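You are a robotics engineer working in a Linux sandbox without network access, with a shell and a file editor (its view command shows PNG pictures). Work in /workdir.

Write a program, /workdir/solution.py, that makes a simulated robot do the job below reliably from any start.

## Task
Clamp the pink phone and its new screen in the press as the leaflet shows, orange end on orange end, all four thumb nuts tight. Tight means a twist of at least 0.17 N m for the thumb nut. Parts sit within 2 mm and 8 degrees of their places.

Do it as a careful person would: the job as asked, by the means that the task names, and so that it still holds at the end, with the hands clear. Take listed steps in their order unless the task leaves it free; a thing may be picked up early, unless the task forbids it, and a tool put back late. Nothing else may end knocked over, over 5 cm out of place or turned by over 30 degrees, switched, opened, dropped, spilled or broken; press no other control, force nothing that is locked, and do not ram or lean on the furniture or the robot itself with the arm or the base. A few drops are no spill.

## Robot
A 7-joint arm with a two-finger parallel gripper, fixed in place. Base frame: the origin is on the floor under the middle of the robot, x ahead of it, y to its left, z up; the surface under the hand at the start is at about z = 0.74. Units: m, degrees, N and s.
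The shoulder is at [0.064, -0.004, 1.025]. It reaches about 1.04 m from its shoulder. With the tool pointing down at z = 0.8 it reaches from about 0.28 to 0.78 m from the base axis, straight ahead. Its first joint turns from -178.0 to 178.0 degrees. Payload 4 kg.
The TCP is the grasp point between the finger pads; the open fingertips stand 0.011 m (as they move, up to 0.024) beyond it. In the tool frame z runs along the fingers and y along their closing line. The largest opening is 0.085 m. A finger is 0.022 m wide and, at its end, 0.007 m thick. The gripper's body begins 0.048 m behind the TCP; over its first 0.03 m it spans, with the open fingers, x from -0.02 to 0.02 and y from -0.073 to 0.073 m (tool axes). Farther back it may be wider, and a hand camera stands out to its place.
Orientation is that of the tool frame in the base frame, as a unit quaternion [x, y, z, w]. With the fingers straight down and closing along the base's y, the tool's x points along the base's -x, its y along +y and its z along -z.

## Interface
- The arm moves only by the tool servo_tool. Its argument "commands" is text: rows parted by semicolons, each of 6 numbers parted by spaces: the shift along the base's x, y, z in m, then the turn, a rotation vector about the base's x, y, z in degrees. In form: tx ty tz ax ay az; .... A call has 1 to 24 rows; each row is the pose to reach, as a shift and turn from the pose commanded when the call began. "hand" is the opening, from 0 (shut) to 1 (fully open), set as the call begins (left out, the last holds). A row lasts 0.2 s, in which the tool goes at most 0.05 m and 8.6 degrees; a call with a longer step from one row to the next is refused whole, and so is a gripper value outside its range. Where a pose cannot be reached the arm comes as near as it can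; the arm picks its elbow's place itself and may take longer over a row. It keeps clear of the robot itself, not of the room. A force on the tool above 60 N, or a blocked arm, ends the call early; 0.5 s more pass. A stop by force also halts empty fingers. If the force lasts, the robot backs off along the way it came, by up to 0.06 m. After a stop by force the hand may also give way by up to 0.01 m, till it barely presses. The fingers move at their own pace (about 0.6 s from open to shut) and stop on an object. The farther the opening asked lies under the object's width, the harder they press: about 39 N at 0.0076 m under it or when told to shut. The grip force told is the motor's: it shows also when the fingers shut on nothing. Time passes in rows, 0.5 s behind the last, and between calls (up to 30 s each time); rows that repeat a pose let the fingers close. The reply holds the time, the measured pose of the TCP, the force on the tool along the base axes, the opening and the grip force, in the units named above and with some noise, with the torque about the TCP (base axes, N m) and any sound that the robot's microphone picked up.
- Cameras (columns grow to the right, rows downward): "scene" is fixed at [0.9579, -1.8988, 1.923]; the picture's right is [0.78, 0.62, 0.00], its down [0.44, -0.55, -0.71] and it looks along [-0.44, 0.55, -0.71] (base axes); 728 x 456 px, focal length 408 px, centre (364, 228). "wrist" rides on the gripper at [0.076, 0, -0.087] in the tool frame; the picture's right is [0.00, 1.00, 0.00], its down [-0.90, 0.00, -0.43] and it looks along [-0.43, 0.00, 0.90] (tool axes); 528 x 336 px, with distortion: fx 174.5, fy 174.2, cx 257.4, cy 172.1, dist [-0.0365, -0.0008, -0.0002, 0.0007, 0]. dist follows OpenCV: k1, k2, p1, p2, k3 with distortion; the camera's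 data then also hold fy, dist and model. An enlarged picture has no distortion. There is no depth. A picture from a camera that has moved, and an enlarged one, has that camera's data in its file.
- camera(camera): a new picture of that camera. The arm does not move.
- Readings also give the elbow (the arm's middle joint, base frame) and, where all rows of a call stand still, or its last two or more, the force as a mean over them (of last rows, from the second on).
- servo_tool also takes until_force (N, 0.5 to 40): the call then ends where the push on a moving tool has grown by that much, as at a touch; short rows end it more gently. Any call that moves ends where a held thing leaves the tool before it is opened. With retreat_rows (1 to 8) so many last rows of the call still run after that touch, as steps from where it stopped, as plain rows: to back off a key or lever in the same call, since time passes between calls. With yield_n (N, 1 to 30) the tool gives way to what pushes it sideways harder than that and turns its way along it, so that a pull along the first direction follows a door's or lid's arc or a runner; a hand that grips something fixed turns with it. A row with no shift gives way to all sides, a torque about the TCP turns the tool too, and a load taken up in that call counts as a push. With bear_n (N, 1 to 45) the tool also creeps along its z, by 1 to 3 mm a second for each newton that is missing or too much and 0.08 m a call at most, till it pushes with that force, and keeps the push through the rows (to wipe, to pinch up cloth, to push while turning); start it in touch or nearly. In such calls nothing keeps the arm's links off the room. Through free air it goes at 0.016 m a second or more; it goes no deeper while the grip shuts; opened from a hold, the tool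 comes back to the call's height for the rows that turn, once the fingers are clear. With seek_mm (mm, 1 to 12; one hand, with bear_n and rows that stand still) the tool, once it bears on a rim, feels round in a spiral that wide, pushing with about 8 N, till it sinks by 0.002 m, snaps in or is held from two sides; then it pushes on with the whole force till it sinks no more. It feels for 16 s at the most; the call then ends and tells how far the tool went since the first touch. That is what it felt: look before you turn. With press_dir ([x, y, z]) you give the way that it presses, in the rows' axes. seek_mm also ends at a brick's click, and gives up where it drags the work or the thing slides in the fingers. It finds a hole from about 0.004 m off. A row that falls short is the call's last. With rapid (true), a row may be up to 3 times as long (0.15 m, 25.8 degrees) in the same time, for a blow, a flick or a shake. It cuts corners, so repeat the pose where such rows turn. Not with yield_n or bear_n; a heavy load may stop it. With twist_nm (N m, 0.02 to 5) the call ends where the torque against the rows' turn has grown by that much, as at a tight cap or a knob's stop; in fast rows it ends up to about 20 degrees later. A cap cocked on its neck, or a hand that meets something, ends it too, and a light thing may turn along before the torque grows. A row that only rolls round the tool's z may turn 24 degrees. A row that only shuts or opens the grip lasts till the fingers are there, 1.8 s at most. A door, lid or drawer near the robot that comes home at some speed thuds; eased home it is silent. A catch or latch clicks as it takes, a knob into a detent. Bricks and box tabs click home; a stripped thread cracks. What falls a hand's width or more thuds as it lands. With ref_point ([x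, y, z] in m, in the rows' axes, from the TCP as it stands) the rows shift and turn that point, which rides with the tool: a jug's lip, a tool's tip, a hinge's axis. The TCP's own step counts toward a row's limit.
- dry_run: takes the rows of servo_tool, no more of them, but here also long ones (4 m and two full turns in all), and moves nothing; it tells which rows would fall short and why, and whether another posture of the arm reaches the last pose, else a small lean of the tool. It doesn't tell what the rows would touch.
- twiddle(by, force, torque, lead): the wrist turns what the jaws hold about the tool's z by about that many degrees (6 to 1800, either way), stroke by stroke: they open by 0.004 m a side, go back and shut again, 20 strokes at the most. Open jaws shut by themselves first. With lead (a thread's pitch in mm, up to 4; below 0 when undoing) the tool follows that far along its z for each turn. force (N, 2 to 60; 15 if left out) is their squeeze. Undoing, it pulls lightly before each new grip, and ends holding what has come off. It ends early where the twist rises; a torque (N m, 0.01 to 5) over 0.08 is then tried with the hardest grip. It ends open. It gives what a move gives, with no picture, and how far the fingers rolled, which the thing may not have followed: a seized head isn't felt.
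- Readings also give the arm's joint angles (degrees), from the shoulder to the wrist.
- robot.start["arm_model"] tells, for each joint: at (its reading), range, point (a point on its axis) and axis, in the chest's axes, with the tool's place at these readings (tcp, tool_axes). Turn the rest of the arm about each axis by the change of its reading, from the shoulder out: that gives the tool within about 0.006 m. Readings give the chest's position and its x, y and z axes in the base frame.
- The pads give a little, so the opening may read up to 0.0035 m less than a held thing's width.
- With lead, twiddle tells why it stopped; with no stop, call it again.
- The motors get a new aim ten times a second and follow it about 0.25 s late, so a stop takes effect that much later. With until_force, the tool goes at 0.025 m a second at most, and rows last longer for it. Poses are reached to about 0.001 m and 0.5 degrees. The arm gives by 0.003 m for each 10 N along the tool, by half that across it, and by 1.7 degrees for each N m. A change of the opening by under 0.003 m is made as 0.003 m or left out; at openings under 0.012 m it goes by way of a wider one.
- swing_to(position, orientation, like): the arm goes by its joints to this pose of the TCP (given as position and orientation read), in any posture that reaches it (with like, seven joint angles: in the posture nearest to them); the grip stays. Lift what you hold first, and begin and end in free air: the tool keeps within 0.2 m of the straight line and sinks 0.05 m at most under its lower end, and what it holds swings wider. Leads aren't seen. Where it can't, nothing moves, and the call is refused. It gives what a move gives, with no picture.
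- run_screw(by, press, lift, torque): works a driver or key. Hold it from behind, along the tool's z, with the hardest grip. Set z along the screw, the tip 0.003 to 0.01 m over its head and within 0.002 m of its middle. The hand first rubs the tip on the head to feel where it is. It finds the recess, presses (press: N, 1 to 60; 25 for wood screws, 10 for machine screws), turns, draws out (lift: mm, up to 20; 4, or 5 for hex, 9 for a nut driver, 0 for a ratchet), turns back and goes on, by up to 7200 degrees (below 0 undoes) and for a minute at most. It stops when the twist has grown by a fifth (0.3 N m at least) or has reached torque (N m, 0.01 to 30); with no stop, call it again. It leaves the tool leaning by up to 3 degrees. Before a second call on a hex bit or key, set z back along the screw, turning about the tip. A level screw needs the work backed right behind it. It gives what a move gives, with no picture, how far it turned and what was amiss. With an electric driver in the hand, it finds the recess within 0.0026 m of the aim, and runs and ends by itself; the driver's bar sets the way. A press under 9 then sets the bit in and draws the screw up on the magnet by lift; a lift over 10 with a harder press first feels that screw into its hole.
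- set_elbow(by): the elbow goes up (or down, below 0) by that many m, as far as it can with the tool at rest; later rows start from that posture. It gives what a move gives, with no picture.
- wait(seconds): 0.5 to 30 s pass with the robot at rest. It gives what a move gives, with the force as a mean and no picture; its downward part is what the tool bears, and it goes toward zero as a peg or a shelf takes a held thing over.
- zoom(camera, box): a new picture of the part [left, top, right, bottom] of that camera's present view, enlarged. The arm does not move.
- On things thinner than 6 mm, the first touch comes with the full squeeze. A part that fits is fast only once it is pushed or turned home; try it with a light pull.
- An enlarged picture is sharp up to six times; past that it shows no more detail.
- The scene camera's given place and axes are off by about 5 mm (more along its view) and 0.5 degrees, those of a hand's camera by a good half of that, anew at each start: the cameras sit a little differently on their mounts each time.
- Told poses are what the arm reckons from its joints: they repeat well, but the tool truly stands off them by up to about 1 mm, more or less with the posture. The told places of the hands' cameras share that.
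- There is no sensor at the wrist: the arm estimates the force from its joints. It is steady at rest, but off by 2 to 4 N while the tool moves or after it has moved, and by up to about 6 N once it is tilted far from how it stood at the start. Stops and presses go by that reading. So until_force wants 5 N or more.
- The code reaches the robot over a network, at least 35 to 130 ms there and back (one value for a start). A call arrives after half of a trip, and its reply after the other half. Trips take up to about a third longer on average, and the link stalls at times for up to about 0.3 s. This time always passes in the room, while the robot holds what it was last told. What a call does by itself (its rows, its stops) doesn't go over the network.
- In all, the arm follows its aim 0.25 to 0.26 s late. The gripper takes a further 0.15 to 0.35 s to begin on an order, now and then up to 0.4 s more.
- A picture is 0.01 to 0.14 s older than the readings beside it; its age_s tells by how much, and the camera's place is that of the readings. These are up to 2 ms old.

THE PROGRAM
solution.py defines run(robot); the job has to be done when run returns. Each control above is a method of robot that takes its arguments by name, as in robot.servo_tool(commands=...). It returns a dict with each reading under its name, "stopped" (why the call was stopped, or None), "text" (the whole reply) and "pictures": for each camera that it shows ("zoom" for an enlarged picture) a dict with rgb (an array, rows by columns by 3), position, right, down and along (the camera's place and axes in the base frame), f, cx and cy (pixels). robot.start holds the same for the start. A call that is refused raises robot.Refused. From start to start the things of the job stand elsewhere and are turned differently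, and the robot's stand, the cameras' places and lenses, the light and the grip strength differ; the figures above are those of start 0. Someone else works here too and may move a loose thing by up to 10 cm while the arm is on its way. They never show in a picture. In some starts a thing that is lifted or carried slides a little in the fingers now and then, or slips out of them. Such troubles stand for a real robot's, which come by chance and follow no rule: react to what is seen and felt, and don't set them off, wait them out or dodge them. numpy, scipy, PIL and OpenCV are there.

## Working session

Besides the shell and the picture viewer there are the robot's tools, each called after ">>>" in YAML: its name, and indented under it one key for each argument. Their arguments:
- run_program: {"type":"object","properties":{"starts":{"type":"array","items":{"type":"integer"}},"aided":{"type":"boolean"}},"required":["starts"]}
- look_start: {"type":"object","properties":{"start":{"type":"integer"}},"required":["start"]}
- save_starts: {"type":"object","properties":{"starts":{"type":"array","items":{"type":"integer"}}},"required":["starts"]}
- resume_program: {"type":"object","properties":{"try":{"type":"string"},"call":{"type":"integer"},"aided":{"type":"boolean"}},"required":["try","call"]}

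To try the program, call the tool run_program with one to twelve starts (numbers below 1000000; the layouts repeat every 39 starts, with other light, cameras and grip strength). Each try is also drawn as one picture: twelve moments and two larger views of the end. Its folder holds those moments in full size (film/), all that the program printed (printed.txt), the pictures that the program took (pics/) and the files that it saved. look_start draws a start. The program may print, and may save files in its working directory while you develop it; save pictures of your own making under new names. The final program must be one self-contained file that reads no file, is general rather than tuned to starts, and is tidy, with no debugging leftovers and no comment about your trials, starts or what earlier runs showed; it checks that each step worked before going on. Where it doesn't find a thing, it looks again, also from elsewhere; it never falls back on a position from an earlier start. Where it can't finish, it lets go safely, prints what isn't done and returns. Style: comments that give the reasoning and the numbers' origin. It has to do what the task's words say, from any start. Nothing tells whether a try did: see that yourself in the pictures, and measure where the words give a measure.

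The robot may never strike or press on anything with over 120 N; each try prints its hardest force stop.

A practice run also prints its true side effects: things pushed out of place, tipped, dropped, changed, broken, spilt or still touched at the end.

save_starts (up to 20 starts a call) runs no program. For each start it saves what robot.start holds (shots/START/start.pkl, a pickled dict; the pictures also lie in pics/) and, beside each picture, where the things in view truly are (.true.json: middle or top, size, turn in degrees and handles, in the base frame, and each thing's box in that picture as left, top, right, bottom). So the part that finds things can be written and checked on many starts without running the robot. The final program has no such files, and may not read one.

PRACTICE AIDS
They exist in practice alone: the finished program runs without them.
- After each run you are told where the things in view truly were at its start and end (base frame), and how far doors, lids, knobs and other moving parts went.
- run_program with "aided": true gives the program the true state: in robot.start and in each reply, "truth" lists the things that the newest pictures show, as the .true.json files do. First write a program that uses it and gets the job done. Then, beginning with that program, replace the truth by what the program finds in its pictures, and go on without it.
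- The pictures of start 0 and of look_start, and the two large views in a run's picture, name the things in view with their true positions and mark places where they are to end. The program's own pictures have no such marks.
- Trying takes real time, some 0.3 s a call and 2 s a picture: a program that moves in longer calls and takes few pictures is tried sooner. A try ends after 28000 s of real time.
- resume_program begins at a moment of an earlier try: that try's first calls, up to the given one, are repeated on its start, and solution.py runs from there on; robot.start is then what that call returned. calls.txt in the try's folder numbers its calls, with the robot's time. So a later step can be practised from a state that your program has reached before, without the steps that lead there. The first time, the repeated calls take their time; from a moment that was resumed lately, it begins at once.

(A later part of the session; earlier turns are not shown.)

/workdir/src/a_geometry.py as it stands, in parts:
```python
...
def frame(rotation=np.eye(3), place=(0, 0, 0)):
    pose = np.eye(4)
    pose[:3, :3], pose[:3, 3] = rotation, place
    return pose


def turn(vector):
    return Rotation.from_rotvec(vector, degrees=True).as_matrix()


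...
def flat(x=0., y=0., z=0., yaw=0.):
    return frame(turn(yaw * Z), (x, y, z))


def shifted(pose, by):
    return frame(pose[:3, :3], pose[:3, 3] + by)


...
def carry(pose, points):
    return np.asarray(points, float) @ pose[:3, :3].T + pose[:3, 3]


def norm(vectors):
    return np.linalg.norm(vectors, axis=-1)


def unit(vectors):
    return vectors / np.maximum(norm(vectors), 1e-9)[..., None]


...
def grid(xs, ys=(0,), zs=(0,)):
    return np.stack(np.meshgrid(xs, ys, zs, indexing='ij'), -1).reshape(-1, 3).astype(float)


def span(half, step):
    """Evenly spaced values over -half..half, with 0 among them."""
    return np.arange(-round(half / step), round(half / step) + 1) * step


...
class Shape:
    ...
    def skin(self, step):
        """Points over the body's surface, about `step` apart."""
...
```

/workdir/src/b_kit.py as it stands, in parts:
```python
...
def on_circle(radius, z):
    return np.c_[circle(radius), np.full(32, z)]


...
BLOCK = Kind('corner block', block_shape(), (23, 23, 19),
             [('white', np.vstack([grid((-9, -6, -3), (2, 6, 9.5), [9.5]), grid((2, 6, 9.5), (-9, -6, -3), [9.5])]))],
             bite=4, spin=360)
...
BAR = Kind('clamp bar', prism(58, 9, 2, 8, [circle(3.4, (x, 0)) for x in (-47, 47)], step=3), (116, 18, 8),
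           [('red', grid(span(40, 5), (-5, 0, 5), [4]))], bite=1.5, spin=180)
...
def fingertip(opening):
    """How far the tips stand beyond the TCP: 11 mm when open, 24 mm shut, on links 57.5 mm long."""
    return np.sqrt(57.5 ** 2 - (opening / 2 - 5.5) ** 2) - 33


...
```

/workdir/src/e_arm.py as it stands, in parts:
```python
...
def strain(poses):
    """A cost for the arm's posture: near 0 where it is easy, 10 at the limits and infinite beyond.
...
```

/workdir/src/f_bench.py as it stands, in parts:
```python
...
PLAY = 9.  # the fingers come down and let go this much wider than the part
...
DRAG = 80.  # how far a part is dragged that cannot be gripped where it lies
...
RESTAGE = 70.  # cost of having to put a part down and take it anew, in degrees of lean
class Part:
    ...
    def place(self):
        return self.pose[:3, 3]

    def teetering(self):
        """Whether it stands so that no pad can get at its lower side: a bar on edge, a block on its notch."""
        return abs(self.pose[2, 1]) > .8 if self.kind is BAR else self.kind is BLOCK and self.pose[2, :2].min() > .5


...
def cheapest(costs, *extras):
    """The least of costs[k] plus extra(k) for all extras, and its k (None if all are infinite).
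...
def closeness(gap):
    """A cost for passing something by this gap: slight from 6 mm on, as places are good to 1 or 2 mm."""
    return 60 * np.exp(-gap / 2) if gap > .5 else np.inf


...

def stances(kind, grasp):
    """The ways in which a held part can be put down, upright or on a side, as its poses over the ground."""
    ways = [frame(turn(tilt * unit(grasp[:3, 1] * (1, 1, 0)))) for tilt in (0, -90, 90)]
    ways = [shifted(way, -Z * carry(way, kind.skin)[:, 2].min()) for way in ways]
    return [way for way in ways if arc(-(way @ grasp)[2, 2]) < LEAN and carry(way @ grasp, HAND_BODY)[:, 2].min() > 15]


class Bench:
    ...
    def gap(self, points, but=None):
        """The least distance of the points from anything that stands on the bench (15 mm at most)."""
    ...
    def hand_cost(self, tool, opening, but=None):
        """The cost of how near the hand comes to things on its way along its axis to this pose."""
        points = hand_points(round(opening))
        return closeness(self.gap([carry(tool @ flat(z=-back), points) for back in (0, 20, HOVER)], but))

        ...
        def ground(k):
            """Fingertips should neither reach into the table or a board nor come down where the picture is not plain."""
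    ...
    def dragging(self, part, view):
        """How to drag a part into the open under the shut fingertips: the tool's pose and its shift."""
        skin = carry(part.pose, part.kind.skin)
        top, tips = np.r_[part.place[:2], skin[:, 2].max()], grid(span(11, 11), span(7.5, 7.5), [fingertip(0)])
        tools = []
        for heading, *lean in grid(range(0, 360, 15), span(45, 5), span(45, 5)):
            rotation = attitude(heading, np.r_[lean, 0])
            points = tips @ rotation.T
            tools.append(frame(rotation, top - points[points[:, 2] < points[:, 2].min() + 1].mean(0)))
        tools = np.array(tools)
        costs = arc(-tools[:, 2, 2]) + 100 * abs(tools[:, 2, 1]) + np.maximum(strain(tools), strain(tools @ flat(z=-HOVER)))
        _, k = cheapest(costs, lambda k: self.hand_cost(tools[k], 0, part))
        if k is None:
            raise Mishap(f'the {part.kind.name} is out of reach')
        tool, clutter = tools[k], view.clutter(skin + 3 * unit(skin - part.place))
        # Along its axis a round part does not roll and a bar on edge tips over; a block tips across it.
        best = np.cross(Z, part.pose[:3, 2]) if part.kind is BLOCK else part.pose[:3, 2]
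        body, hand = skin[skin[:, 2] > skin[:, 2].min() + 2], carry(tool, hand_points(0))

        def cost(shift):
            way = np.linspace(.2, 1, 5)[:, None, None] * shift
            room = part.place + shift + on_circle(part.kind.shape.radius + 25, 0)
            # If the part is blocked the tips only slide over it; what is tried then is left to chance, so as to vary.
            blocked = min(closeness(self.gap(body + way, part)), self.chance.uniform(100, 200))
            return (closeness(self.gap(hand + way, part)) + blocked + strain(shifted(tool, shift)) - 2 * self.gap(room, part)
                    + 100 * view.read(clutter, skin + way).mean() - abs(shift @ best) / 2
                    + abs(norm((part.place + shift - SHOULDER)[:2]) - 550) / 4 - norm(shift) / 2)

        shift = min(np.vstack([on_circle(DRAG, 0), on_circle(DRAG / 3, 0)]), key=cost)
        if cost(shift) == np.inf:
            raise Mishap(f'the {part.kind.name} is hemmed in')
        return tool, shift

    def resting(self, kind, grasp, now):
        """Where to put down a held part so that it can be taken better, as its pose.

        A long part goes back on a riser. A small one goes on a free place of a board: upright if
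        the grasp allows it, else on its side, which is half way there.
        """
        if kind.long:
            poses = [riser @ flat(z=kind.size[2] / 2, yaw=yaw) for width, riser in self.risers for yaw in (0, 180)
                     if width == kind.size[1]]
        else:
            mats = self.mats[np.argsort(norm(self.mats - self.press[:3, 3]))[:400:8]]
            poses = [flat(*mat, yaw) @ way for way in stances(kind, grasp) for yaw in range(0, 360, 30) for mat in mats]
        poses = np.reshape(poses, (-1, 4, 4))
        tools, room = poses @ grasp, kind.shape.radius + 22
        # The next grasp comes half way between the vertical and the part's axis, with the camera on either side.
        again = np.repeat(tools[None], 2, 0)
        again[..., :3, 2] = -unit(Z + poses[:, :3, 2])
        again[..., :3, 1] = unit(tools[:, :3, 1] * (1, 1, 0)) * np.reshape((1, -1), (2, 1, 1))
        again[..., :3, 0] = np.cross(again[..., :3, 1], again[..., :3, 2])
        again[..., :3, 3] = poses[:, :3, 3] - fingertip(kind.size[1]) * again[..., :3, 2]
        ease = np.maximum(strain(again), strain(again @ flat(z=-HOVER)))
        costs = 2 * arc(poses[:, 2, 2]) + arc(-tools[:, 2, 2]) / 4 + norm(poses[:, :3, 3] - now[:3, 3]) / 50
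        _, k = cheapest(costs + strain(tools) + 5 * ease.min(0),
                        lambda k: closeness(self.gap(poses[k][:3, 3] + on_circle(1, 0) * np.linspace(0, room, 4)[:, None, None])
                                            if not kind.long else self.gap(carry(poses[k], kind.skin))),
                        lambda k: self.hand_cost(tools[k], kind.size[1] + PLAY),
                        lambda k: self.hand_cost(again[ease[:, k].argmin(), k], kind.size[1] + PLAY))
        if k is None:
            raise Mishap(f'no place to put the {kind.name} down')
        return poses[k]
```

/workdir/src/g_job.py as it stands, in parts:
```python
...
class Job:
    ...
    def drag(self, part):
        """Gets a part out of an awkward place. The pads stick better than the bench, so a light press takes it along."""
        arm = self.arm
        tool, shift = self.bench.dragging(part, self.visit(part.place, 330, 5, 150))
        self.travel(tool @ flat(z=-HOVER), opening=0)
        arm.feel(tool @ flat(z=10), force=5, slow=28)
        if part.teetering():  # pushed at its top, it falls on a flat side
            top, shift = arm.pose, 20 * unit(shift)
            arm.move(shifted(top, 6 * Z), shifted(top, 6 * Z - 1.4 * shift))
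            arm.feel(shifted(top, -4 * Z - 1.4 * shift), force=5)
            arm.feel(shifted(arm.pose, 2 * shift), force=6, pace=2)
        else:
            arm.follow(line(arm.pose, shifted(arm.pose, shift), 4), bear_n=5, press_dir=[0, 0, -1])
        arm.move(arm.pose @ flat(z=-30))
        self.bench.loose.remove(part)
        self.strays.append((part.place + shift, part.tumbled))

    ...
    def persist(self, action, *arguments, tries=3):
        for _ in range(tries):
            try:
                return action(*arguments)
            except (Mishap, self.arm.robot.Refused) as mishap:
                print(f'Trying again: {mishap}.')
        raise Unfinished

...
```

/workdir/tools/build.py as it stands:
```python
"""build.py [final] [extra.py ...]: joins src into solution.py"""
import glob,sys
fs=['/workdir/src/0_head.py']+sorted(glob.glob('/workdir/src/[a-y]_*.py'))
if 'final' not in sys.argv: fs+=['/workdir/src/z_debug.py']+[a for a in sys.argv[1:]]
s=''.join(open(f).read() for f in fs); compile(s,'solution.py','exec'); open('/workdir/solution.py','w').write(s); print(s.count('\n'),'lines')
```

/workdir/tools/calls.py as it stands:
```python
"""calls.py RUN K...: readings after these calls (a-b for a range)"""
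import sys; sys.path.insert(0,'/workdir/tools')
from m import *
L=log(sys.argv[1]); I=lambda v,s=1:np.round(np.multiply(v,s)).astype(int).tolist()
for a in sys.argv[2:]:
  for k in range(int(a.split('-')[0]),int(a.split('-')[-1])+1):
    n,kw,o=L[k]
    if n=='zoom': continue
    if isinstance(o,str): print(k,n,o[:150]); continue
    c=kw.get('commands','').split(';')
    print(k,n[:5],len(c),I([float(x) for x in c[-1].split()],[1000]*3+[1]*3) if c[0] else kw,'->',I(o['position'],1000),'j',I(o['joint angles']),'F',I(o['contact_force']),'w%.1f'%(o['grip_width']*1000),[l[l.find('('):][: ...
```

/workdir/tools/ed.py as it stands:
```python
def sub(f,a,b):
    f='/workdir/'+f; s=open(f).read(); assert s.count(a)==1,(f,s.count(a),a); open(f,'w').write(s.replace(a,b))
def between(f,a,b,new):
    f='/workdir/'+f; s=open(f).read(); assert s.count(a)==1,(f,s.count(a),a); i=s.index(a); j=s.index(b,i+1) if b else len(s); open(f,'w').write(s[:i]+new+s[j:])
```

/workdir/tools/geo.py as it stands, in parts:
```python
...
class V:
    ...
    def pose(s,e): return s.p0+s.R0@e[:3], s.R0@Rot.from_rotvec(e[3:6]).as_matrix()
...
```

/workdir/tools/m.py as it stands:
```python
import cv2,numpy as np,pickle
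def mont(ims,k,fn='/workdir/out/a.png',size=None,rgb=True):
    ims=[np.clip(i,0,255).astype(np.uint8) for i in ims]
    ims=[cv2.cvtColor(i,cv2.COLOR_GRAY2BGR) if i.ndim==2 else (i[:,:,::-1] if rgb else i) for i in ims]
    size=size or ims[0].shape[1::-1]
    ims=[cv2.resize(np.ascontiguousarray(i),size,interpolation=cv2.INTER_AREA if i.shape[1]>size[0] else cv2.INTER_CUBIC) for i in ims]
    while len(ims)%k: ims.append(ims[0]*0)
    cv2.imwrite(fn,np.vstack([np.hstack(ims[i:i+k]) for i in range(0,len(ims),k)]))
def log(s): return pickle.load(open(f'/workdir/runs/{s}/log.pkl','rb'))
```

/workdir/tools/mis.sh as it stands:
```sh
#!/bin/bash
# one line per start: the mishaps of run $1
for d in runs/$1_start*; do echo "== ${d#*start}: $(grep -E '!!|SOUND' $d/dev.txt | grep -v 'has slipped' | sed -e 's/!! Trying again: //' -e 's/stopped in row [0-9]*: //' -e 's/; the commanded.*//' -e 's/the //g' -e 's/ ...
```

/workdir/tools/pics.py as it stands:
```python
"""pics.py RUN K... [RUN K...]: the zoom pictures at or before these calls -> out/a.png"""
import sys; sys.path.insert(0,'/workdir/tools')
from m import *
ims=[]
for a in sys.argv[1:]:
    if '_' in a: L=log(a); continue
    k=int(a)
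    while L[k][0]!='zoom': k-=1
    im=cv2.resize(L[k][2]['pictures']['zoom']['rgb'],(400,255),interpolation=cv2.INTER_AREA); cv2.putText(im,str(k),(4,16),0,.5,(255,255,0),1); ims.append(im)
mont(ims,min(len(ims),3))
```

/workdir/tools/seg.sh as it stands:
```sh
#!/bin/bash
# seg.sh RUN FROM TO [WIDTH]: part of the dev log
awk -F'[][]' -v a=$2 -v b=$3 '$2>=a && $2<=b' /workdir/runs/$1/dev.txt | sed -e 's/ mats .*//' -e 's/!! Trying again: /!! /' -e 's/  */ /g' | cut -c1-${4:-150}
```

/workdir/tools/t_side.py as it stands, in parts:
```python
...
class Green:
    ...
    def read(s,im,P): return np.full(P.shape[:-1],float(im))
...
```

>>> resume_program:
  try: "023_start27"
  call: 55
  aided: true

```text
start 27: the program ran to its end; ended at 200 s after 55 calls; force stops 0; side effects: none; picture: runs/024_start27/film.png
truly, at the start (base frame, m): corner block middle [0.286, 0.264, 0.749], turned 94.0 degrees; corner block middle [0.55, 0.323, 0.754], turned -14.0 degrees; corner block middle [0.511, 0.2, 0.754], turned 13.0 degrees; open pink phone middle [0.173, 0.408, 0.755], turned -47.0 degrees; new glass screen middle [0.242, 0.473, 0.753], turned -47.0 degrees; pressure plate middle [0.311, 0.539, 0.757], turned -47.0 degrees; clamp bar middle [0.585, 0.235, 0.756], turned -45.0 degrees; clamp bar middle [0.624, 0.274, 0.756], turned -45.0 degrees; thumb nut middle [0.338, 0.187, 0.747], turned -20.0 degrees; thumb nut middle [0.459, 0.25, 0.752], turned 130.0 degrees; board cleaner bottle middle [-0.221, 0.433, 1.034], turned 45.0 degrees; screen parts board middle [0.242, 0.473, 0.746], turned -47.0 degrees
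truly, at the end (base frame, m): corner block middle [0.376, 0.426, 0.764], turned 45.0 degrees; corner block middle [0.468, 0.334, 0.764], turned -45.0 degrees; open pink phone middle [0.173, 0.408, 0.755], turned -47.0 degrees; new glass screen middle [0.242, 0.473, 0.753], turned -47.0 degrees; pressure plate middle [0.311, 0.539, 0.757], turned -47.0 degrees; clamp bar middle [0.624, 0.27, 0.756], turned -43.0 degrees; spring buffer middle [0.236, 0.297, 0.745], turned 85.0 degrees; thumb nut middle [0.338, 0.187, 0.747], turned -20.0 degrees; screen press base middle [0.399, 0.357, 0.772], turned -45.0 degrees; screen parts board middle [0.242, 0.473, 0.746], turned -47.0 degrees; press leaflet middle [0.595, 0.521, 0.873], turned -45.0 degrees; clamp parts board middle [0.541, 0.183, 0.746], turned -43.0 degrees
cpu 23 mishaps 2 []
```

>>> resume_program:
  try: "023_start23"
  call: 373
  aided: true

```text
start 23: the program ran to its end; ended at 1479 s after 100 calls; force stops 0; side effects: none; picture: runs/025_start23/film.png
truly, at the start (base frame, m): corner block middle [0.433, 0.198, 0.749], turned 37.0 degrees; corner block middle [0.659, 0.13, 0.754], turned 109.0 degrees; corner block middle [0.488, 0.169, 0.754], turned 145.0 degrees; open pink phone middle [0.251, 0.463, 0.755], turned -43.0 degrees; new glass screen middle [0.317, 0.532, 0.753], turned -43.0 degrees; pressure plate middle [0.382, 0.6, 0.757], turned -43.0 degrees; clamp bar middle [0.671, 0.243, 0.756], turned -44.0 degrees; clamp bar middle [0.71, 0.282, 0.756], turned -44.0 degrees; spring buffer middle [0.32, 0.355, 0.745], turned -59.0 degrees; spring buffer middle [0.473, 0.235, 0.745], turned 29.0 degrees; spring buffer middle [0.438, 0.3, 0.745],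 turned -49.0 degrees; thumb nut middle [0.555, 0.492, 0.747], turned -92.0 degrees; thumb nut middle [0.363, 0.394, 0.747], turned 86.0 degrees; thumb nut middle [0.652, 0.371, 0.752], turned -158.0 degrees; thumb nut middle [0.63, 0.083, 0.752], turned -101.0 degrees; small battery middle [0.707, 0.021, 0.756], turned -45.0 degrees
truly, at the end (base frame, m): corner block middle [0.574, 0.369, 0.764], turned -46.0 degrees; corner block middle [0.482, 0.461, 0.764], turned 45.0 degrees; corner block middle [0.437, 0.416, 0.764], turned 136.0 degrees; corner block middle [0.529, 0.324, 0.764], turned -135.0 degrees; pressure plate middle [0.506, 0.393, 0.774], turned -45.0 degrees; clamp bar middle [0.532, 0.367, 0.783], turned 45.0 degrees; clamp bar middle [0.481, 0.419, 0.783], turned 45.0 degrees; spring buffer middle [0.498, 0.334, 0.792], turned 38.0 degrees; spring buffer middle [0.447, 0.385, 0.792], turned -45.0 degrees; thumb nut middle [0.564, 0.4, 0.804], turned 21.0 degrees; thumb nut middle [0.447, 0.385, 0.804], turned -162.0 degrees; thumb nut middle [0.498, 0.334, 0.804], turned -46.0 degrees; thumb nut middle [0.513, 0.451, 0.804], turned 171.0 degrees; screen press base middle [0.506, 0.393, 0.772], turned -45.0 degrees; clamp parts board middle [0.626, 0.196, 0.746], turned -44.0 degrees; screen parts board middle [0.316, 0.531, 0.746], turned -43.0 degrees
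cpu 23 mishaps 5 []
```

>>> resume_program:
  try: "023_start21"
  call: 104
  aided: true

```text
start 21: the program ran to its end; ended at 287 s after 40 calls; force stops 0; side effects: none; picture: runs/026_start21/film.png
truly, at the start (base frame, m): corner block middle [0.401, 0.256, 0.749], turned -45.0 degrees; corner block middle [0.41, 0.2, 0.749], turned -175.0 degrees; corner block middle [0.428, 0.11, 0.749], turned -120.0 degrees; corner block middle [0.728, 0.183, 0.754], turned -36.0 degrees; open pink phone middle [0.237, 0.429, 0.755], turned -40.0 degrees; new glass screen middle [0.298, 0.502, 0.753], turned -40.0 degrees; pressure plate middle [0.358, 0.575, 0.757], turned -40.0 degrees; clamp bar middle [0.656, 0.235, 0.756], turned -45.0 degrees; clamp bar middle [0.695, 0.274, 0.756], turned -45.0 degrees; spring buffer middle [0.595, 0.231, 0.75], turned -148.0 degrees; spring buffer middle [0.316, 0.276, 0.745], turned 96.0 degrees; spring buffer middle [0.583, 0.174, 0.75], turned 83.0 degrees; spring buffer middle [0.481, 0.084, 0.745], turned 161.0 degrees; thumb nut middle [0.633, 0.165, 0.752], turned 60.0 degrees; thumb nut middle [0.355, 0.231, 0.747], turned 59.0 degrees; thumb nut middle [0.571, 0.082, 0.752], turned 122.0 degrees
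truly, at the end (base frame, m): corner block middle [0.494, 0.289, 0.764], turned -135.0 degrees; corner block middle [0.401, 0.381, 0.764], turned 135.0 degrees; corner block middle [0.538, 0.334, 0.764], turned -45.0 degrees; open pink phone middle [0.237, 0.429, 0.755], turned -40.0 degrees; new glass screen middle [0.298, 0.502, 0.753], turned -40.0 degrees; pressure plate middle [0.358, 0.575, 0.757], turned -40.0 degrees; clamp bar middle [0.656, 0.235, 0.756], turned -45.0 degrees; clamp bar middle [0.695, 0.274, 0.756], turned -45.0 degrees; spring buffer middle [0.595, 0.231, 0.75], turned -148.0 degrees; spring buffer middle [0.583, 0.174, 0.75], turned 83.0 degrees; spring buffer middle [0.481, 0.084, 0.745], turned 161.0 degrees; thumb nut middle [0.355, 0.231, 0.747], turned 59.0 degrees; screen press base middle [0.47, 0.357, 0.772], turned -45.0 degrees; clamp parts board middle [0.61, 0.189, 0.746], turned -45.0 degrees; press leaflet middle [0.625, 0.553, 0.873], turned -44.0 degrees; screen parts board middle [0.298, 0.502, 0.746], turned -40.0 degrees
cpu 7 mishaps 0 []
```

>>> resume_program:
  try: "021_start11"
  call: 244
  aided: true

```text
start 11: the program ran to its end; ended at 860 s after 176 calls; force stops 0; side effects: none; picture: runs/027_start11/film.png
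truly, at the start (base frame, m): corner block middle [0.544, 0.364, 0.749], turned 122.0 degrees; corner block middle [0.553, 0.11, 0.754], turned 96.0 degrees; corner block middle [0.577, 0.322, 0.752], turned -151.0 degrees; corner block middle [0.39, 0.223, 0.749], turned 20.0 degrees; open pink phone middle [0.205, 0.397, 0.755], turned -46.0 degrees; new glass screen middle [0.273, 0.463, 0.753], turned -46.0 degrees; pressure plate middle [0.34, 0.53, 0.757], turned -46.0 degrees; clamp bar middle [0.621, 0.199, 0.756], turned -45.0 degrees; clamp bar middle [0.66, 0.238, 0.756], turned -45.0 degrees; spring buffer middle [0.531, 0.062, 0.75], turned 177.0 degrees; spring buffer middle [0.344, 0.197, 0.745], turned -31.0 degrees; spring buffer middle [0.453, 0.01, 0.745], turned -81.0 degrees; spring buffer middle [0.548, 0.283, 0.748], turned -45.0 degrees; thumb nut middle [0.374, 0.157, 0.747], turned 114.0 degrees; thumb nut middle [0.535, -0.046, 0.747], turned 58.0 degrees; thumb nut middle [0.707, 0.128, 0.75], turned -127.0 degrees
truly, at the end (base frame, m): corner block middle [0.366, 0.345, 0.764], turned 136.0 degrees; corner block middle [0.412, 0.391, 0.764], turned 46.0 degrees; corner block middle [0.458, 0.253, 0.764], turned -134.0 degrees; corner block middle [0.503, 0.299, 0.764], turned -48.0 degrees; open pink phone middle [0.435, 0.323, 0.762], turned -45.0 degrees; new glass screen middle [0.435, 0.323, 0.767], turned -45.0 degrees; pressure plate middle [0.435, 0.323, 0.774], turned -45.0 degrees; clamp bar middle [0.372, 0.276, 0.769], turned -117.0 degrees; clamp bar middle [0.66, 0.238, 0.756], turned -45.0 degrees; spring buffer middle [0.531, 0.062, 0.75], turned 177.0 degrees; spring buffer middle [0.344, 0.197, 0.745], turned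 -31.0 degrees; spring buffer middle [0.453, 0.01, 0.745], turned -81.0 degrees; spring buffer middle [0.548, 0.283, 0.748], turned -45.0 degrees; thumb nut middle [0.374, 0.157, 0.747], turned 114.0 degrees; thumb nut middle [0.535, -0.046, 0.747], turned 58.0 degrees; screen press base middle [0.435, 0.322, 0.772], turned -45.0 degrees
cpu 108 mishaps 14 ['[176] !! Not done']
```

>>> resume_program:
  try: "021_start17"
  call: 172
  aided: true

```text
start 17: the program ran to its end; ended at 418 s after 36 calls; force stops 0; side effects: none; picture: runs/028_start17/film.png
truly, at the start (base frame, m): corner block middle [0.496, 0.243, 0.754], turned 92.0 degrees; corner block middle [0.477, 0.137, 0.749], turned -56.0 degrees; corner block middle [0.555, 0.301, 0.754], turned -60.0 degrees; corner block middle [0.616, 0.251, 0.754], turned 148.0 degrees; open pink phone middle [0.239, 0.507, 0.755], turned -51.0 degrees; new glass screen middle [0.313, 0.567, 0.753], turned -51.0 degrees; pressure plate middle [0.387, 0.626, 0.757], turned -51.0 degrees; clamp bar middle [0.656, 0.306, 0.756], turned -45.0 degrees; clamp bar middle [0.695, 0.345, 0.756], turned -45.0 degrees; spring buffer middle [0.322, 0.354, 0.745], turned 92.0 degrees; spring buffer middle [0.585, 0.357, 0.75], turned 113.0 degrees; spring buffer middle [0.555, 0.185, 0.75], turned -9.0 degrees; spring buffer middle [0.348, 0.406, 0.745], turned 45.0 degrees; thumb nut middle [0.59, 0.466, 0.747], turned 41.0 degrees; thumb nut middle [0.371, 0.288, 0.747], turned -164.0 degrees; thumb nut middle [0.42, 0.339, 0.747], turned -173.0 degrees
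truly, at the end (base frame, m): corner block middle [0.539, 0.405, 0.764], turned -45.0 degrees; corner block middle [0.493, 0.359, 0.764], turned -135.0 degrees; corner block middle [0.447, 0.497, 0.764], turned 46.0 degrees; corner block middle [0.401, 0.451, 0.764], turned 133.0 degrees; open pink phone middle [0.471, 0.428, 0.762], turned -45.0 degrees; new glass screen middle [0.47, 0.428, 0.767], turned -45.0 degrees; pressure plate middle [0.47, 0.428, 0.774], turned -45.0 degrees; clamp bar middle [0.496, 0.403, 0.783], turned -135.0 degrees; clamp bar middle [0.695, 0.345, 0.756], turned -45.0 degrees; spring buffer middle [0.585, 0.357, 0.75], turned 113.0 degrees; spring buffer middle [0.555, 0.185, 0.75], turned -9.0 degrees; spring buffer middle [0.348, 0.406, 0.745], turned 45.0 degrees; thumb nut middle [0.59, 0.466, 0.747], turned 41.0 degrees; thumb nut middle [0.371, 0.288, 0.747], turned -164.0 degrees; thumb nut middle [0.42, 0.339, 0.747], turned -173.0 degrees; thumb nut middle [0.53, 0.107, 0.747], turned -118.0 degrees
cpu 45 mishaps 1 []
```

```bash
cd /workdir && for r in 024 025 026 027 028; do tools/mis.sh $r | cut -c1-500; grep -h -E "SITS|took" runs/${r}_*/dev.txt | cut -c1-48 | tr '\n' ' '; echo; done
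```

```text
== 27: [21] block restaged 
[16]  took corner block lean 51 pitch 40 [-5.57  [29]  took corner block lean 0 pitch 0 [-0.55  0 [38]  SITS corner block True 0.84 [-0.43  0.17   [46]  took corner block lean 0 pitch 0 [-0.08  0 [55]  SITS corner block True 0.85 [-0.47 -0.06   
== 23: [21] nut restaged [24] nut gone [43] nut restaged [58] nut restaged 
[17]  took thumb nut lean 2 pitch 130 [-3.14 -0. [37]  took thumb nut lean 40 pitch 140 [-2.77  0 [53]  took thumb nut lean 50 pitch 40 [-3.12 -0. [66]  took thumb nut lean 0 pitch 0 [ 0.11 -0.   [78]  SITS thumb nut True 0.87 [ 0.58 -0.1   0.8 [88]  took thumb nut lean 0 pitch 0 [ 0.66 -0.   [100]  SITS thumb nut True 0.94 [0.28 0.64 0.8 ] 
== 21: 
[16]  took corner block lean 0 pitch 0 [ 0.33  0 [24]  SITS corner block True 0.86 [-0.25 -0.17   [32]  took corner block lean 0 pitch 0 [-0.32  0 [40]  SITS corner block True 0.87 [ 0.22 -0.23   
== 11: [16] bar dragged [31] bar dragged [46] bar dragged [61] bar dragged [76] bar dragged [91] bar dragged [106] bar dragged [121] bar dragged [134] something is in way [146] bar dragged [161] bar dragged [176] bar dragged [176] !! Not done 

== 17: 
[12]  took pressure plate lean 30 pitch 0 [-8.19 [20]  SITS pressure plate True 0.98 [ 0.07 -0.2  [28]  took clamp bar lean 0 pitch 0 [ 0.51  0.   [36]  SITS clamp bar True 0.90 [0.11 0.35 0.71]  
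```

```bash
cd /workdir && tools/seg.sh 027_start11 0 62 110 | grep locate; python3 tools/calls.py 027_start11 11-16 27-31 | cut -c1-120; python3 tools/pics.py 027_start11 9 24 39 69 129 169
```

```text
[7] locate clamp bar 1 0.91 raw z 0.00 tilt 90.38 err [-1.1 -1. 3.1] tilt 90/93
[22] locate clamp bar 1 0.92 raw z 0.00 tilt 90.96 err [1.1 2.2 3. ] tilt 91/93
[37] locate clamp bar 1 0.92 raw z 0.00 tilt 90.78 err [0.3 0.6 3. ] tilt 91/92
[52] locate clamp bar 1 0.98 raw z 0.00 tilt 92.15 err [0.3 0.8 1.1] tilt 92/92
11 servo 6 [52, 44, -122, -3, 3, 4] -> [384, 280, 889] j [45, 26, 7, 104, -5, 50, 9] F [0, -1, 0] w0.0 
12 servo 23 [-1, 0, -66, -1, 0, 0] -> [383, 280, 824] j [45, 33, 6, 108, -5, 39, 9] F [-1, -1, 0] w0.0 
13 servo 3 [20, 20, 6, 0, 0, 0] -> [402, 300, 829] j [45, 35, 6, 102, -5, 43, 9] F [-2, -1, -1] w0.0 
14 servo 9 [1, 0, -10, 0, 0, 0] -> [403, 300, 822] j [45, 36, 6, 103, -5, 42, 9] F [0, 0, 0] w0.0 
15 servo 22 [-28, -28, 0, 0, 0, 0] -> [375, 271, 822] j [45, 32, 6, 110, -5, 38, 9] F [0, 1, -1] w0.0 
16 servo 2 [0, 0, 30, 0, 0, 0] -> [374, 271, 852] j [45, 29, 6, 109, -4, 42, 9] F [0, 0, 0] w0.0 
27 servo 24 [0, 0, -65, 0, 0, 0] -> [384, 282, 818] j [45, 34, 6, 108, -6, 39, 10] F [0, -2, 1] w0.0 
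28 servo 3 [20, 20, 6, 0, 0, 0] -> [404, 302, 824] j [45, 36, 6, 102, -6, 42, 9] F [0, -1, 0] w0.0 
29 servo 10 [0, 1, -10, 0, 0, 0] -> [404, 302, 822] j [45, 36, 6, 102, -6, 42, 9] F [-2, 0, 2] w0.0 
30 servo 22 [-28, -28, 0, 0, 0, 0] -> [376, 274, 822] j [45, 32, 6, 110, -5, 38, 9] F [0, 1, 0] w0.0 
31 servo 2 [0, 0, 30, 0, 0, 0] -> [376, 274, 852] j [45, 29, 6, 108, -4, 43, 9] F [-2, -1, 0] w0.0 
```

View /workdir/out/a.png

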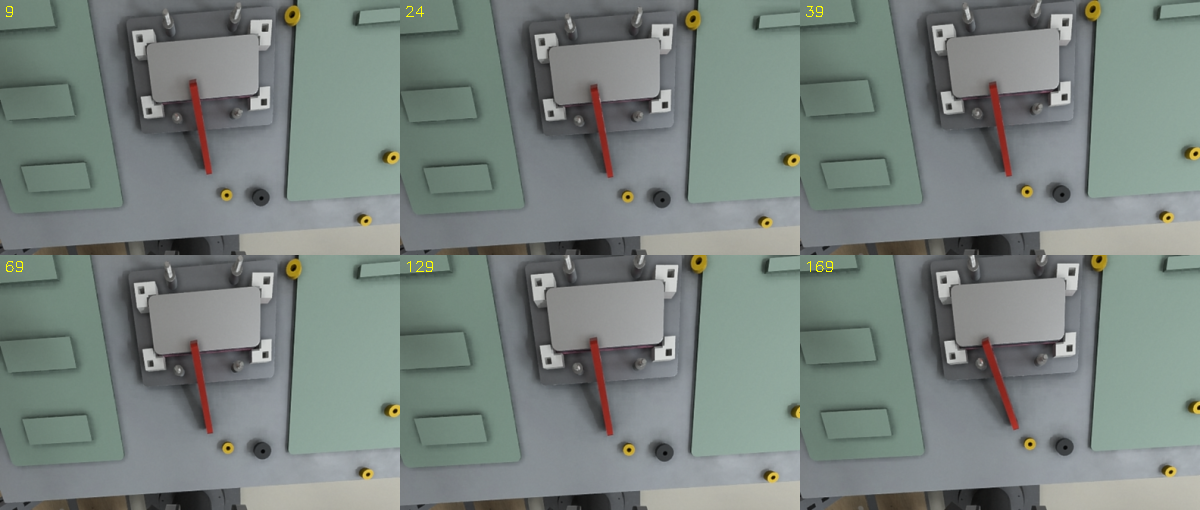

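```bash
cd /workdir && python3 - <<'E'
exec(open('tools/ed.py').read())
sub('src/f_bench.py',"""        top, tips = np.r_[part.place[:2], skin[:, 2].max()], grid(span(11, 11), span(7.5, 7.5), [fingertip(0)])
        tools = []
""","""        top = np.r_[part.place[:2], skin[norm((skin - part.place)[:, :2]) < 14, 2].max()]
        tips, tools = grid(span(11, 11), span(7.5, 7.5), [fingertip(0)]), []
""")
sub('src/f_bench.py',"""        # Along its axis a round part does not roll and a bar on edge tips over; a block tips across it.
        best = np.cross(Z, part.pose[:3, 2]) if part.kind is BLOCK else part.pose[:3, 2]
""","")
sub('src/f_bench.py',"- abs(shift @ best) / 2","- abs(shift @ axis) / 3")
sub('src/f_bench.py',"""        body, hand = skin[skin""","""        axis = part.pose[:3, 2] * (1, 1, 0)  # along it a round part does not roll
        body, hand = skin[skin""")
sub('src/f_bench.py',"""        shift = min(np.vstack([on_circle(DRAG, 0), on_circle(DRAG / 3, 0)]), key=cost)
""","""        shifts = np.vstack([on_circle(DRAG, 0), on_circle(DRAG / 3, 0)])
        if part.teetering():
            shifts = np.outer((20, -20), unit(axis if part.kind is BAR else np.cross(Z, axis)))
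        shift = min(shifts, key=cost)
""")
sub('src/g_job.py',"top, shift = arm.pose, 20 * unit(shift)","top = arm.pose")
E
N=1 python3 tools/resume.py 021_start11:244
```

```text
1827 lines
021_start11 state of call 244
```

>>> resume_program:
  try: "021_start11"
  call: 244
  aided: true

```text
start 11: the program ran to its end; ended at 565 s after 50 calls; force stops 0; side effects: none; picture: runs/029_start11/film.png
truly, at the start (base frame, m): corner block middle [0.544, 0.364, 0.749], turned 122.0 degrees; corner block middle [0.553, 0.11, 0.754], turned 96.0 degrees; corner block middle [0.577, 0.322, 0.752], turned -151.0 degrees; corner block middle [0.39, 0.223, 0.749], turned 20.0 degrees; open pink phone middle [0.205, 0.397, 0.755], turned -46.0 degrees; new glass screen middle [0.273, 0.463, 0.753], turned -46.0 degrees; pressure plate middle [0.34, 0.53, 0.757], turned -46.0 degrees; clamp bar middle [0.621, 0.199, 0.756], turned -45.0 degrees; clamp bar middle [0.66, 0.238, 0.756], turned -45.0 degrees; spring buffer middle [0.531, 0.062, 0.75], turned 177.0 degrees; spring buffer middle [0.344, 0.197, 0.745], turned -31.0 degrees; spring buffer middle [0.453, 0.01, 0.745], turned -81.0 degrees; spring buffer middle [0.548, 0.283, 0.748], turned -45.0 degrees; thumb nut middle [0.374, 0.157, 0.747], turned 114.0 degrees; thumb nut middle [0.535, -0.046, 0.747], turned 58.0 degrees; thumb nut middle [0.707, 0.128, 0.75], turned -127.0 degrees
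truly, at the end (base frame, m): corner block middle [0.366, 0.345, 0.764], turned 136.0 degrees; corner block middle [0.412, 0.391, 0.764], turned 45.0 degrees; corner block middle [0.458, 0.253, 0.764], turned -134.0 degrees; corner block middle [0.503, 0.299, 0.764], turned -48.0 degrees; open pink phone middle [0.435, 0.322, 0.762], turned -45.0 degrees; new glass screen middle [0.435, 0.323, 0.767], turned -45.0 degrees; pressure plate middle [0.435, 0.323, 0.774], turned -45.0 degrees; clamp bar middle [0.41, 0.347, 0.783], turned -135.0 degrees; clamp bar middle [0.66, 0.238, 0.756], turned -45.0 degrees; spring buffer middle [0.531, 0.062, 0.75], turned 177.0 degrees; spring buffer middle [0.453, 0.01, 0.745], turned -81.0 degrees; spring buffer middle [0.548, 0.284, 0.748], turned -45.0 degrees; thumb nut middle [0.535, -0.046, 0.747], turned 58.0 degrees; thumb nut middle [0.707, 0.128, 0.75], turned -127.0 degrees; screen press base middle [0.435, 0.322, 0.772], turned -45.0 degrees; screen parts board middle [0.272, 0.463, 0.746], turned -46.0 degrees
cpu 31 mishaps 3 []
```

```bash
cd /workdir && tools/seg.sh 029_start11 0 300 110 | grep -v stock | head -24
```

```text
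[0] !! The clamp bar has slipped out.
[7] locate clamp bar 1 0.96 raw z 0.00 tilt 90.61 err [0.8 1.5 2.3] tilt 91/93
[16] !! the clamp bar could not be gripped where it lay.
[22] locate clamp bar 1 0.96 raw z 0.00 tilt 69.11 err [0.2 1.2 1.2] tilt 69/111
[25] locate clamp bar 2 0.89 raw z 0.00 tilt 69.00 err [-0.4 0.6 0.5] tilt 69/111
[28] took clamp bar lean 54 pitch 12 [15.7 0.29 18.67] 19.10 18.80 [ 1 58 -12 101 -40 60 86]
[33] !! the clamp bar has to be taken anew.
[37] locate clamp bar 1 0.96 raw z 0.41 tilt 1.97 err [1.4 1.1 0.7] tilt 0/180
[39] locate clamp bar 2 0.88 raw z 0.47 tilt 1.80 err [1.1 1.1 0.7] tilt 0/180
[42] took clamp bar lean 1 pitch 0 [-8.29 0. 21.92] 17.90 18.60 [ 28 55 19 71 -20 56 -50]
[44] hand kept [-0.49 0.61 -0.01] [ 0. 0.2 -0.2] 0.89 134 | slid [-0.48 0.6 -0.04] [ 0.1 0.2 -0.2] 0.89 134 er
[45] press [ 0.31 -0.04 -0.07] -0.04 0.83
[47] set_in True [0.46 0.27 0.41] [ 0.26 -0.09 0.39] F [-1.2, -1.2, 4.5]
[50] SITS clamp bar True 0.91 [0.9 0.05 0.29] err [-0.1 0.8 0.4] tilt 0/180
```

```bash
cd /workdir && python3 - <<'E'
exec(open('tools/ed.py').read())
between('src/f_bench.py','def stances(kind, grasp):',"    ways = [shifted(way",'''def stances(kind, grasp):
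    """The ways in which a held part can be put down, turned about the closing line, as its poses over the ground."""
    tilts = (0, -30, 30) if kind.long else (0, -90, 90, 180)
    ways = [frame(turn(tilt * unit(grasp[:3, 1] * (1, 1, 0)))) for tilt in tilts]
''')
between('src/f_bench.py',"        A long part goes back on a riser.","        # The next grasp comes",'''        It goes on a riser of its width, else on a free place of a board: upright if the grasp allows
        it, else on its side, which is half way there.
        """
        places = [riser @ flat(yaw=yaw) for width, riser in self.risers for yaw in (0, 180) if width == kind.size[1]]
        risers, ways = len(places), stances(kind, grasp)
        places += [flat(*mat, yaw) for mat in self.mats[np.argsort(norm(self.mats - self.press[:3, 3]))[:400:8]]
                   for yaw in range(0, 360, 30)]
        poses = np.reshape([place @ way for place in places for way in ways], (-1, 4, 4))
        tools = poses @ grasp
        room = kind.skin if kind.long else on_circle(1, 0) * np.linspace(0, kind.shape.radius + 22, 4)[:, None, None]
''')
between('src/f_bench.py',"        _, k = cheapest(costs + strain(tools) + 5 * ease.min(0),","                        lambda k: self.hand_cost(tools[k], kind.size[1] + PLAY),",'''        costs[risers * len(ways):] += RESTAGE
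        _, k = cheapest(costs + strain(tools) + 5 * ease.min(0),
                        lambda k: closeness(self.gap(carry(poses[k], room) if kind.long else poses[k][:3, 3] + room)),
''')
sub('src/g_job.py',"except (Mishap, self.arm.robot.Refused) as mishap:","except (Mishap, self.arm.robot.Refused, ValueError) as mishap:  # the last: a picture with nothing to fit")
E
python3 tools/t_side.py | cut -c14-100 | head -4; python3 tools/build.py
```

```text
', 117) corner block [ -32. -172.   -2.] r420 tilt92>lean22,p70(0.1s) tilt90>lean50,p40
', 129) corner block [ 164. -134.    4.] r501 tilt91>lean31,p60(0.1s) tilt90>lean50,p40
', 376) thumb nut [ 46. 158.  -2.] r751 tilt90>lean10,p100(0.3s) tilt90>lean50,p40(0.1s
', 387) thumb nut [141.  -5.   3.] r602 tilt90>lean11,p80(0.1s) tilt90>lean50,p40(0.1s)
1814 lines
```

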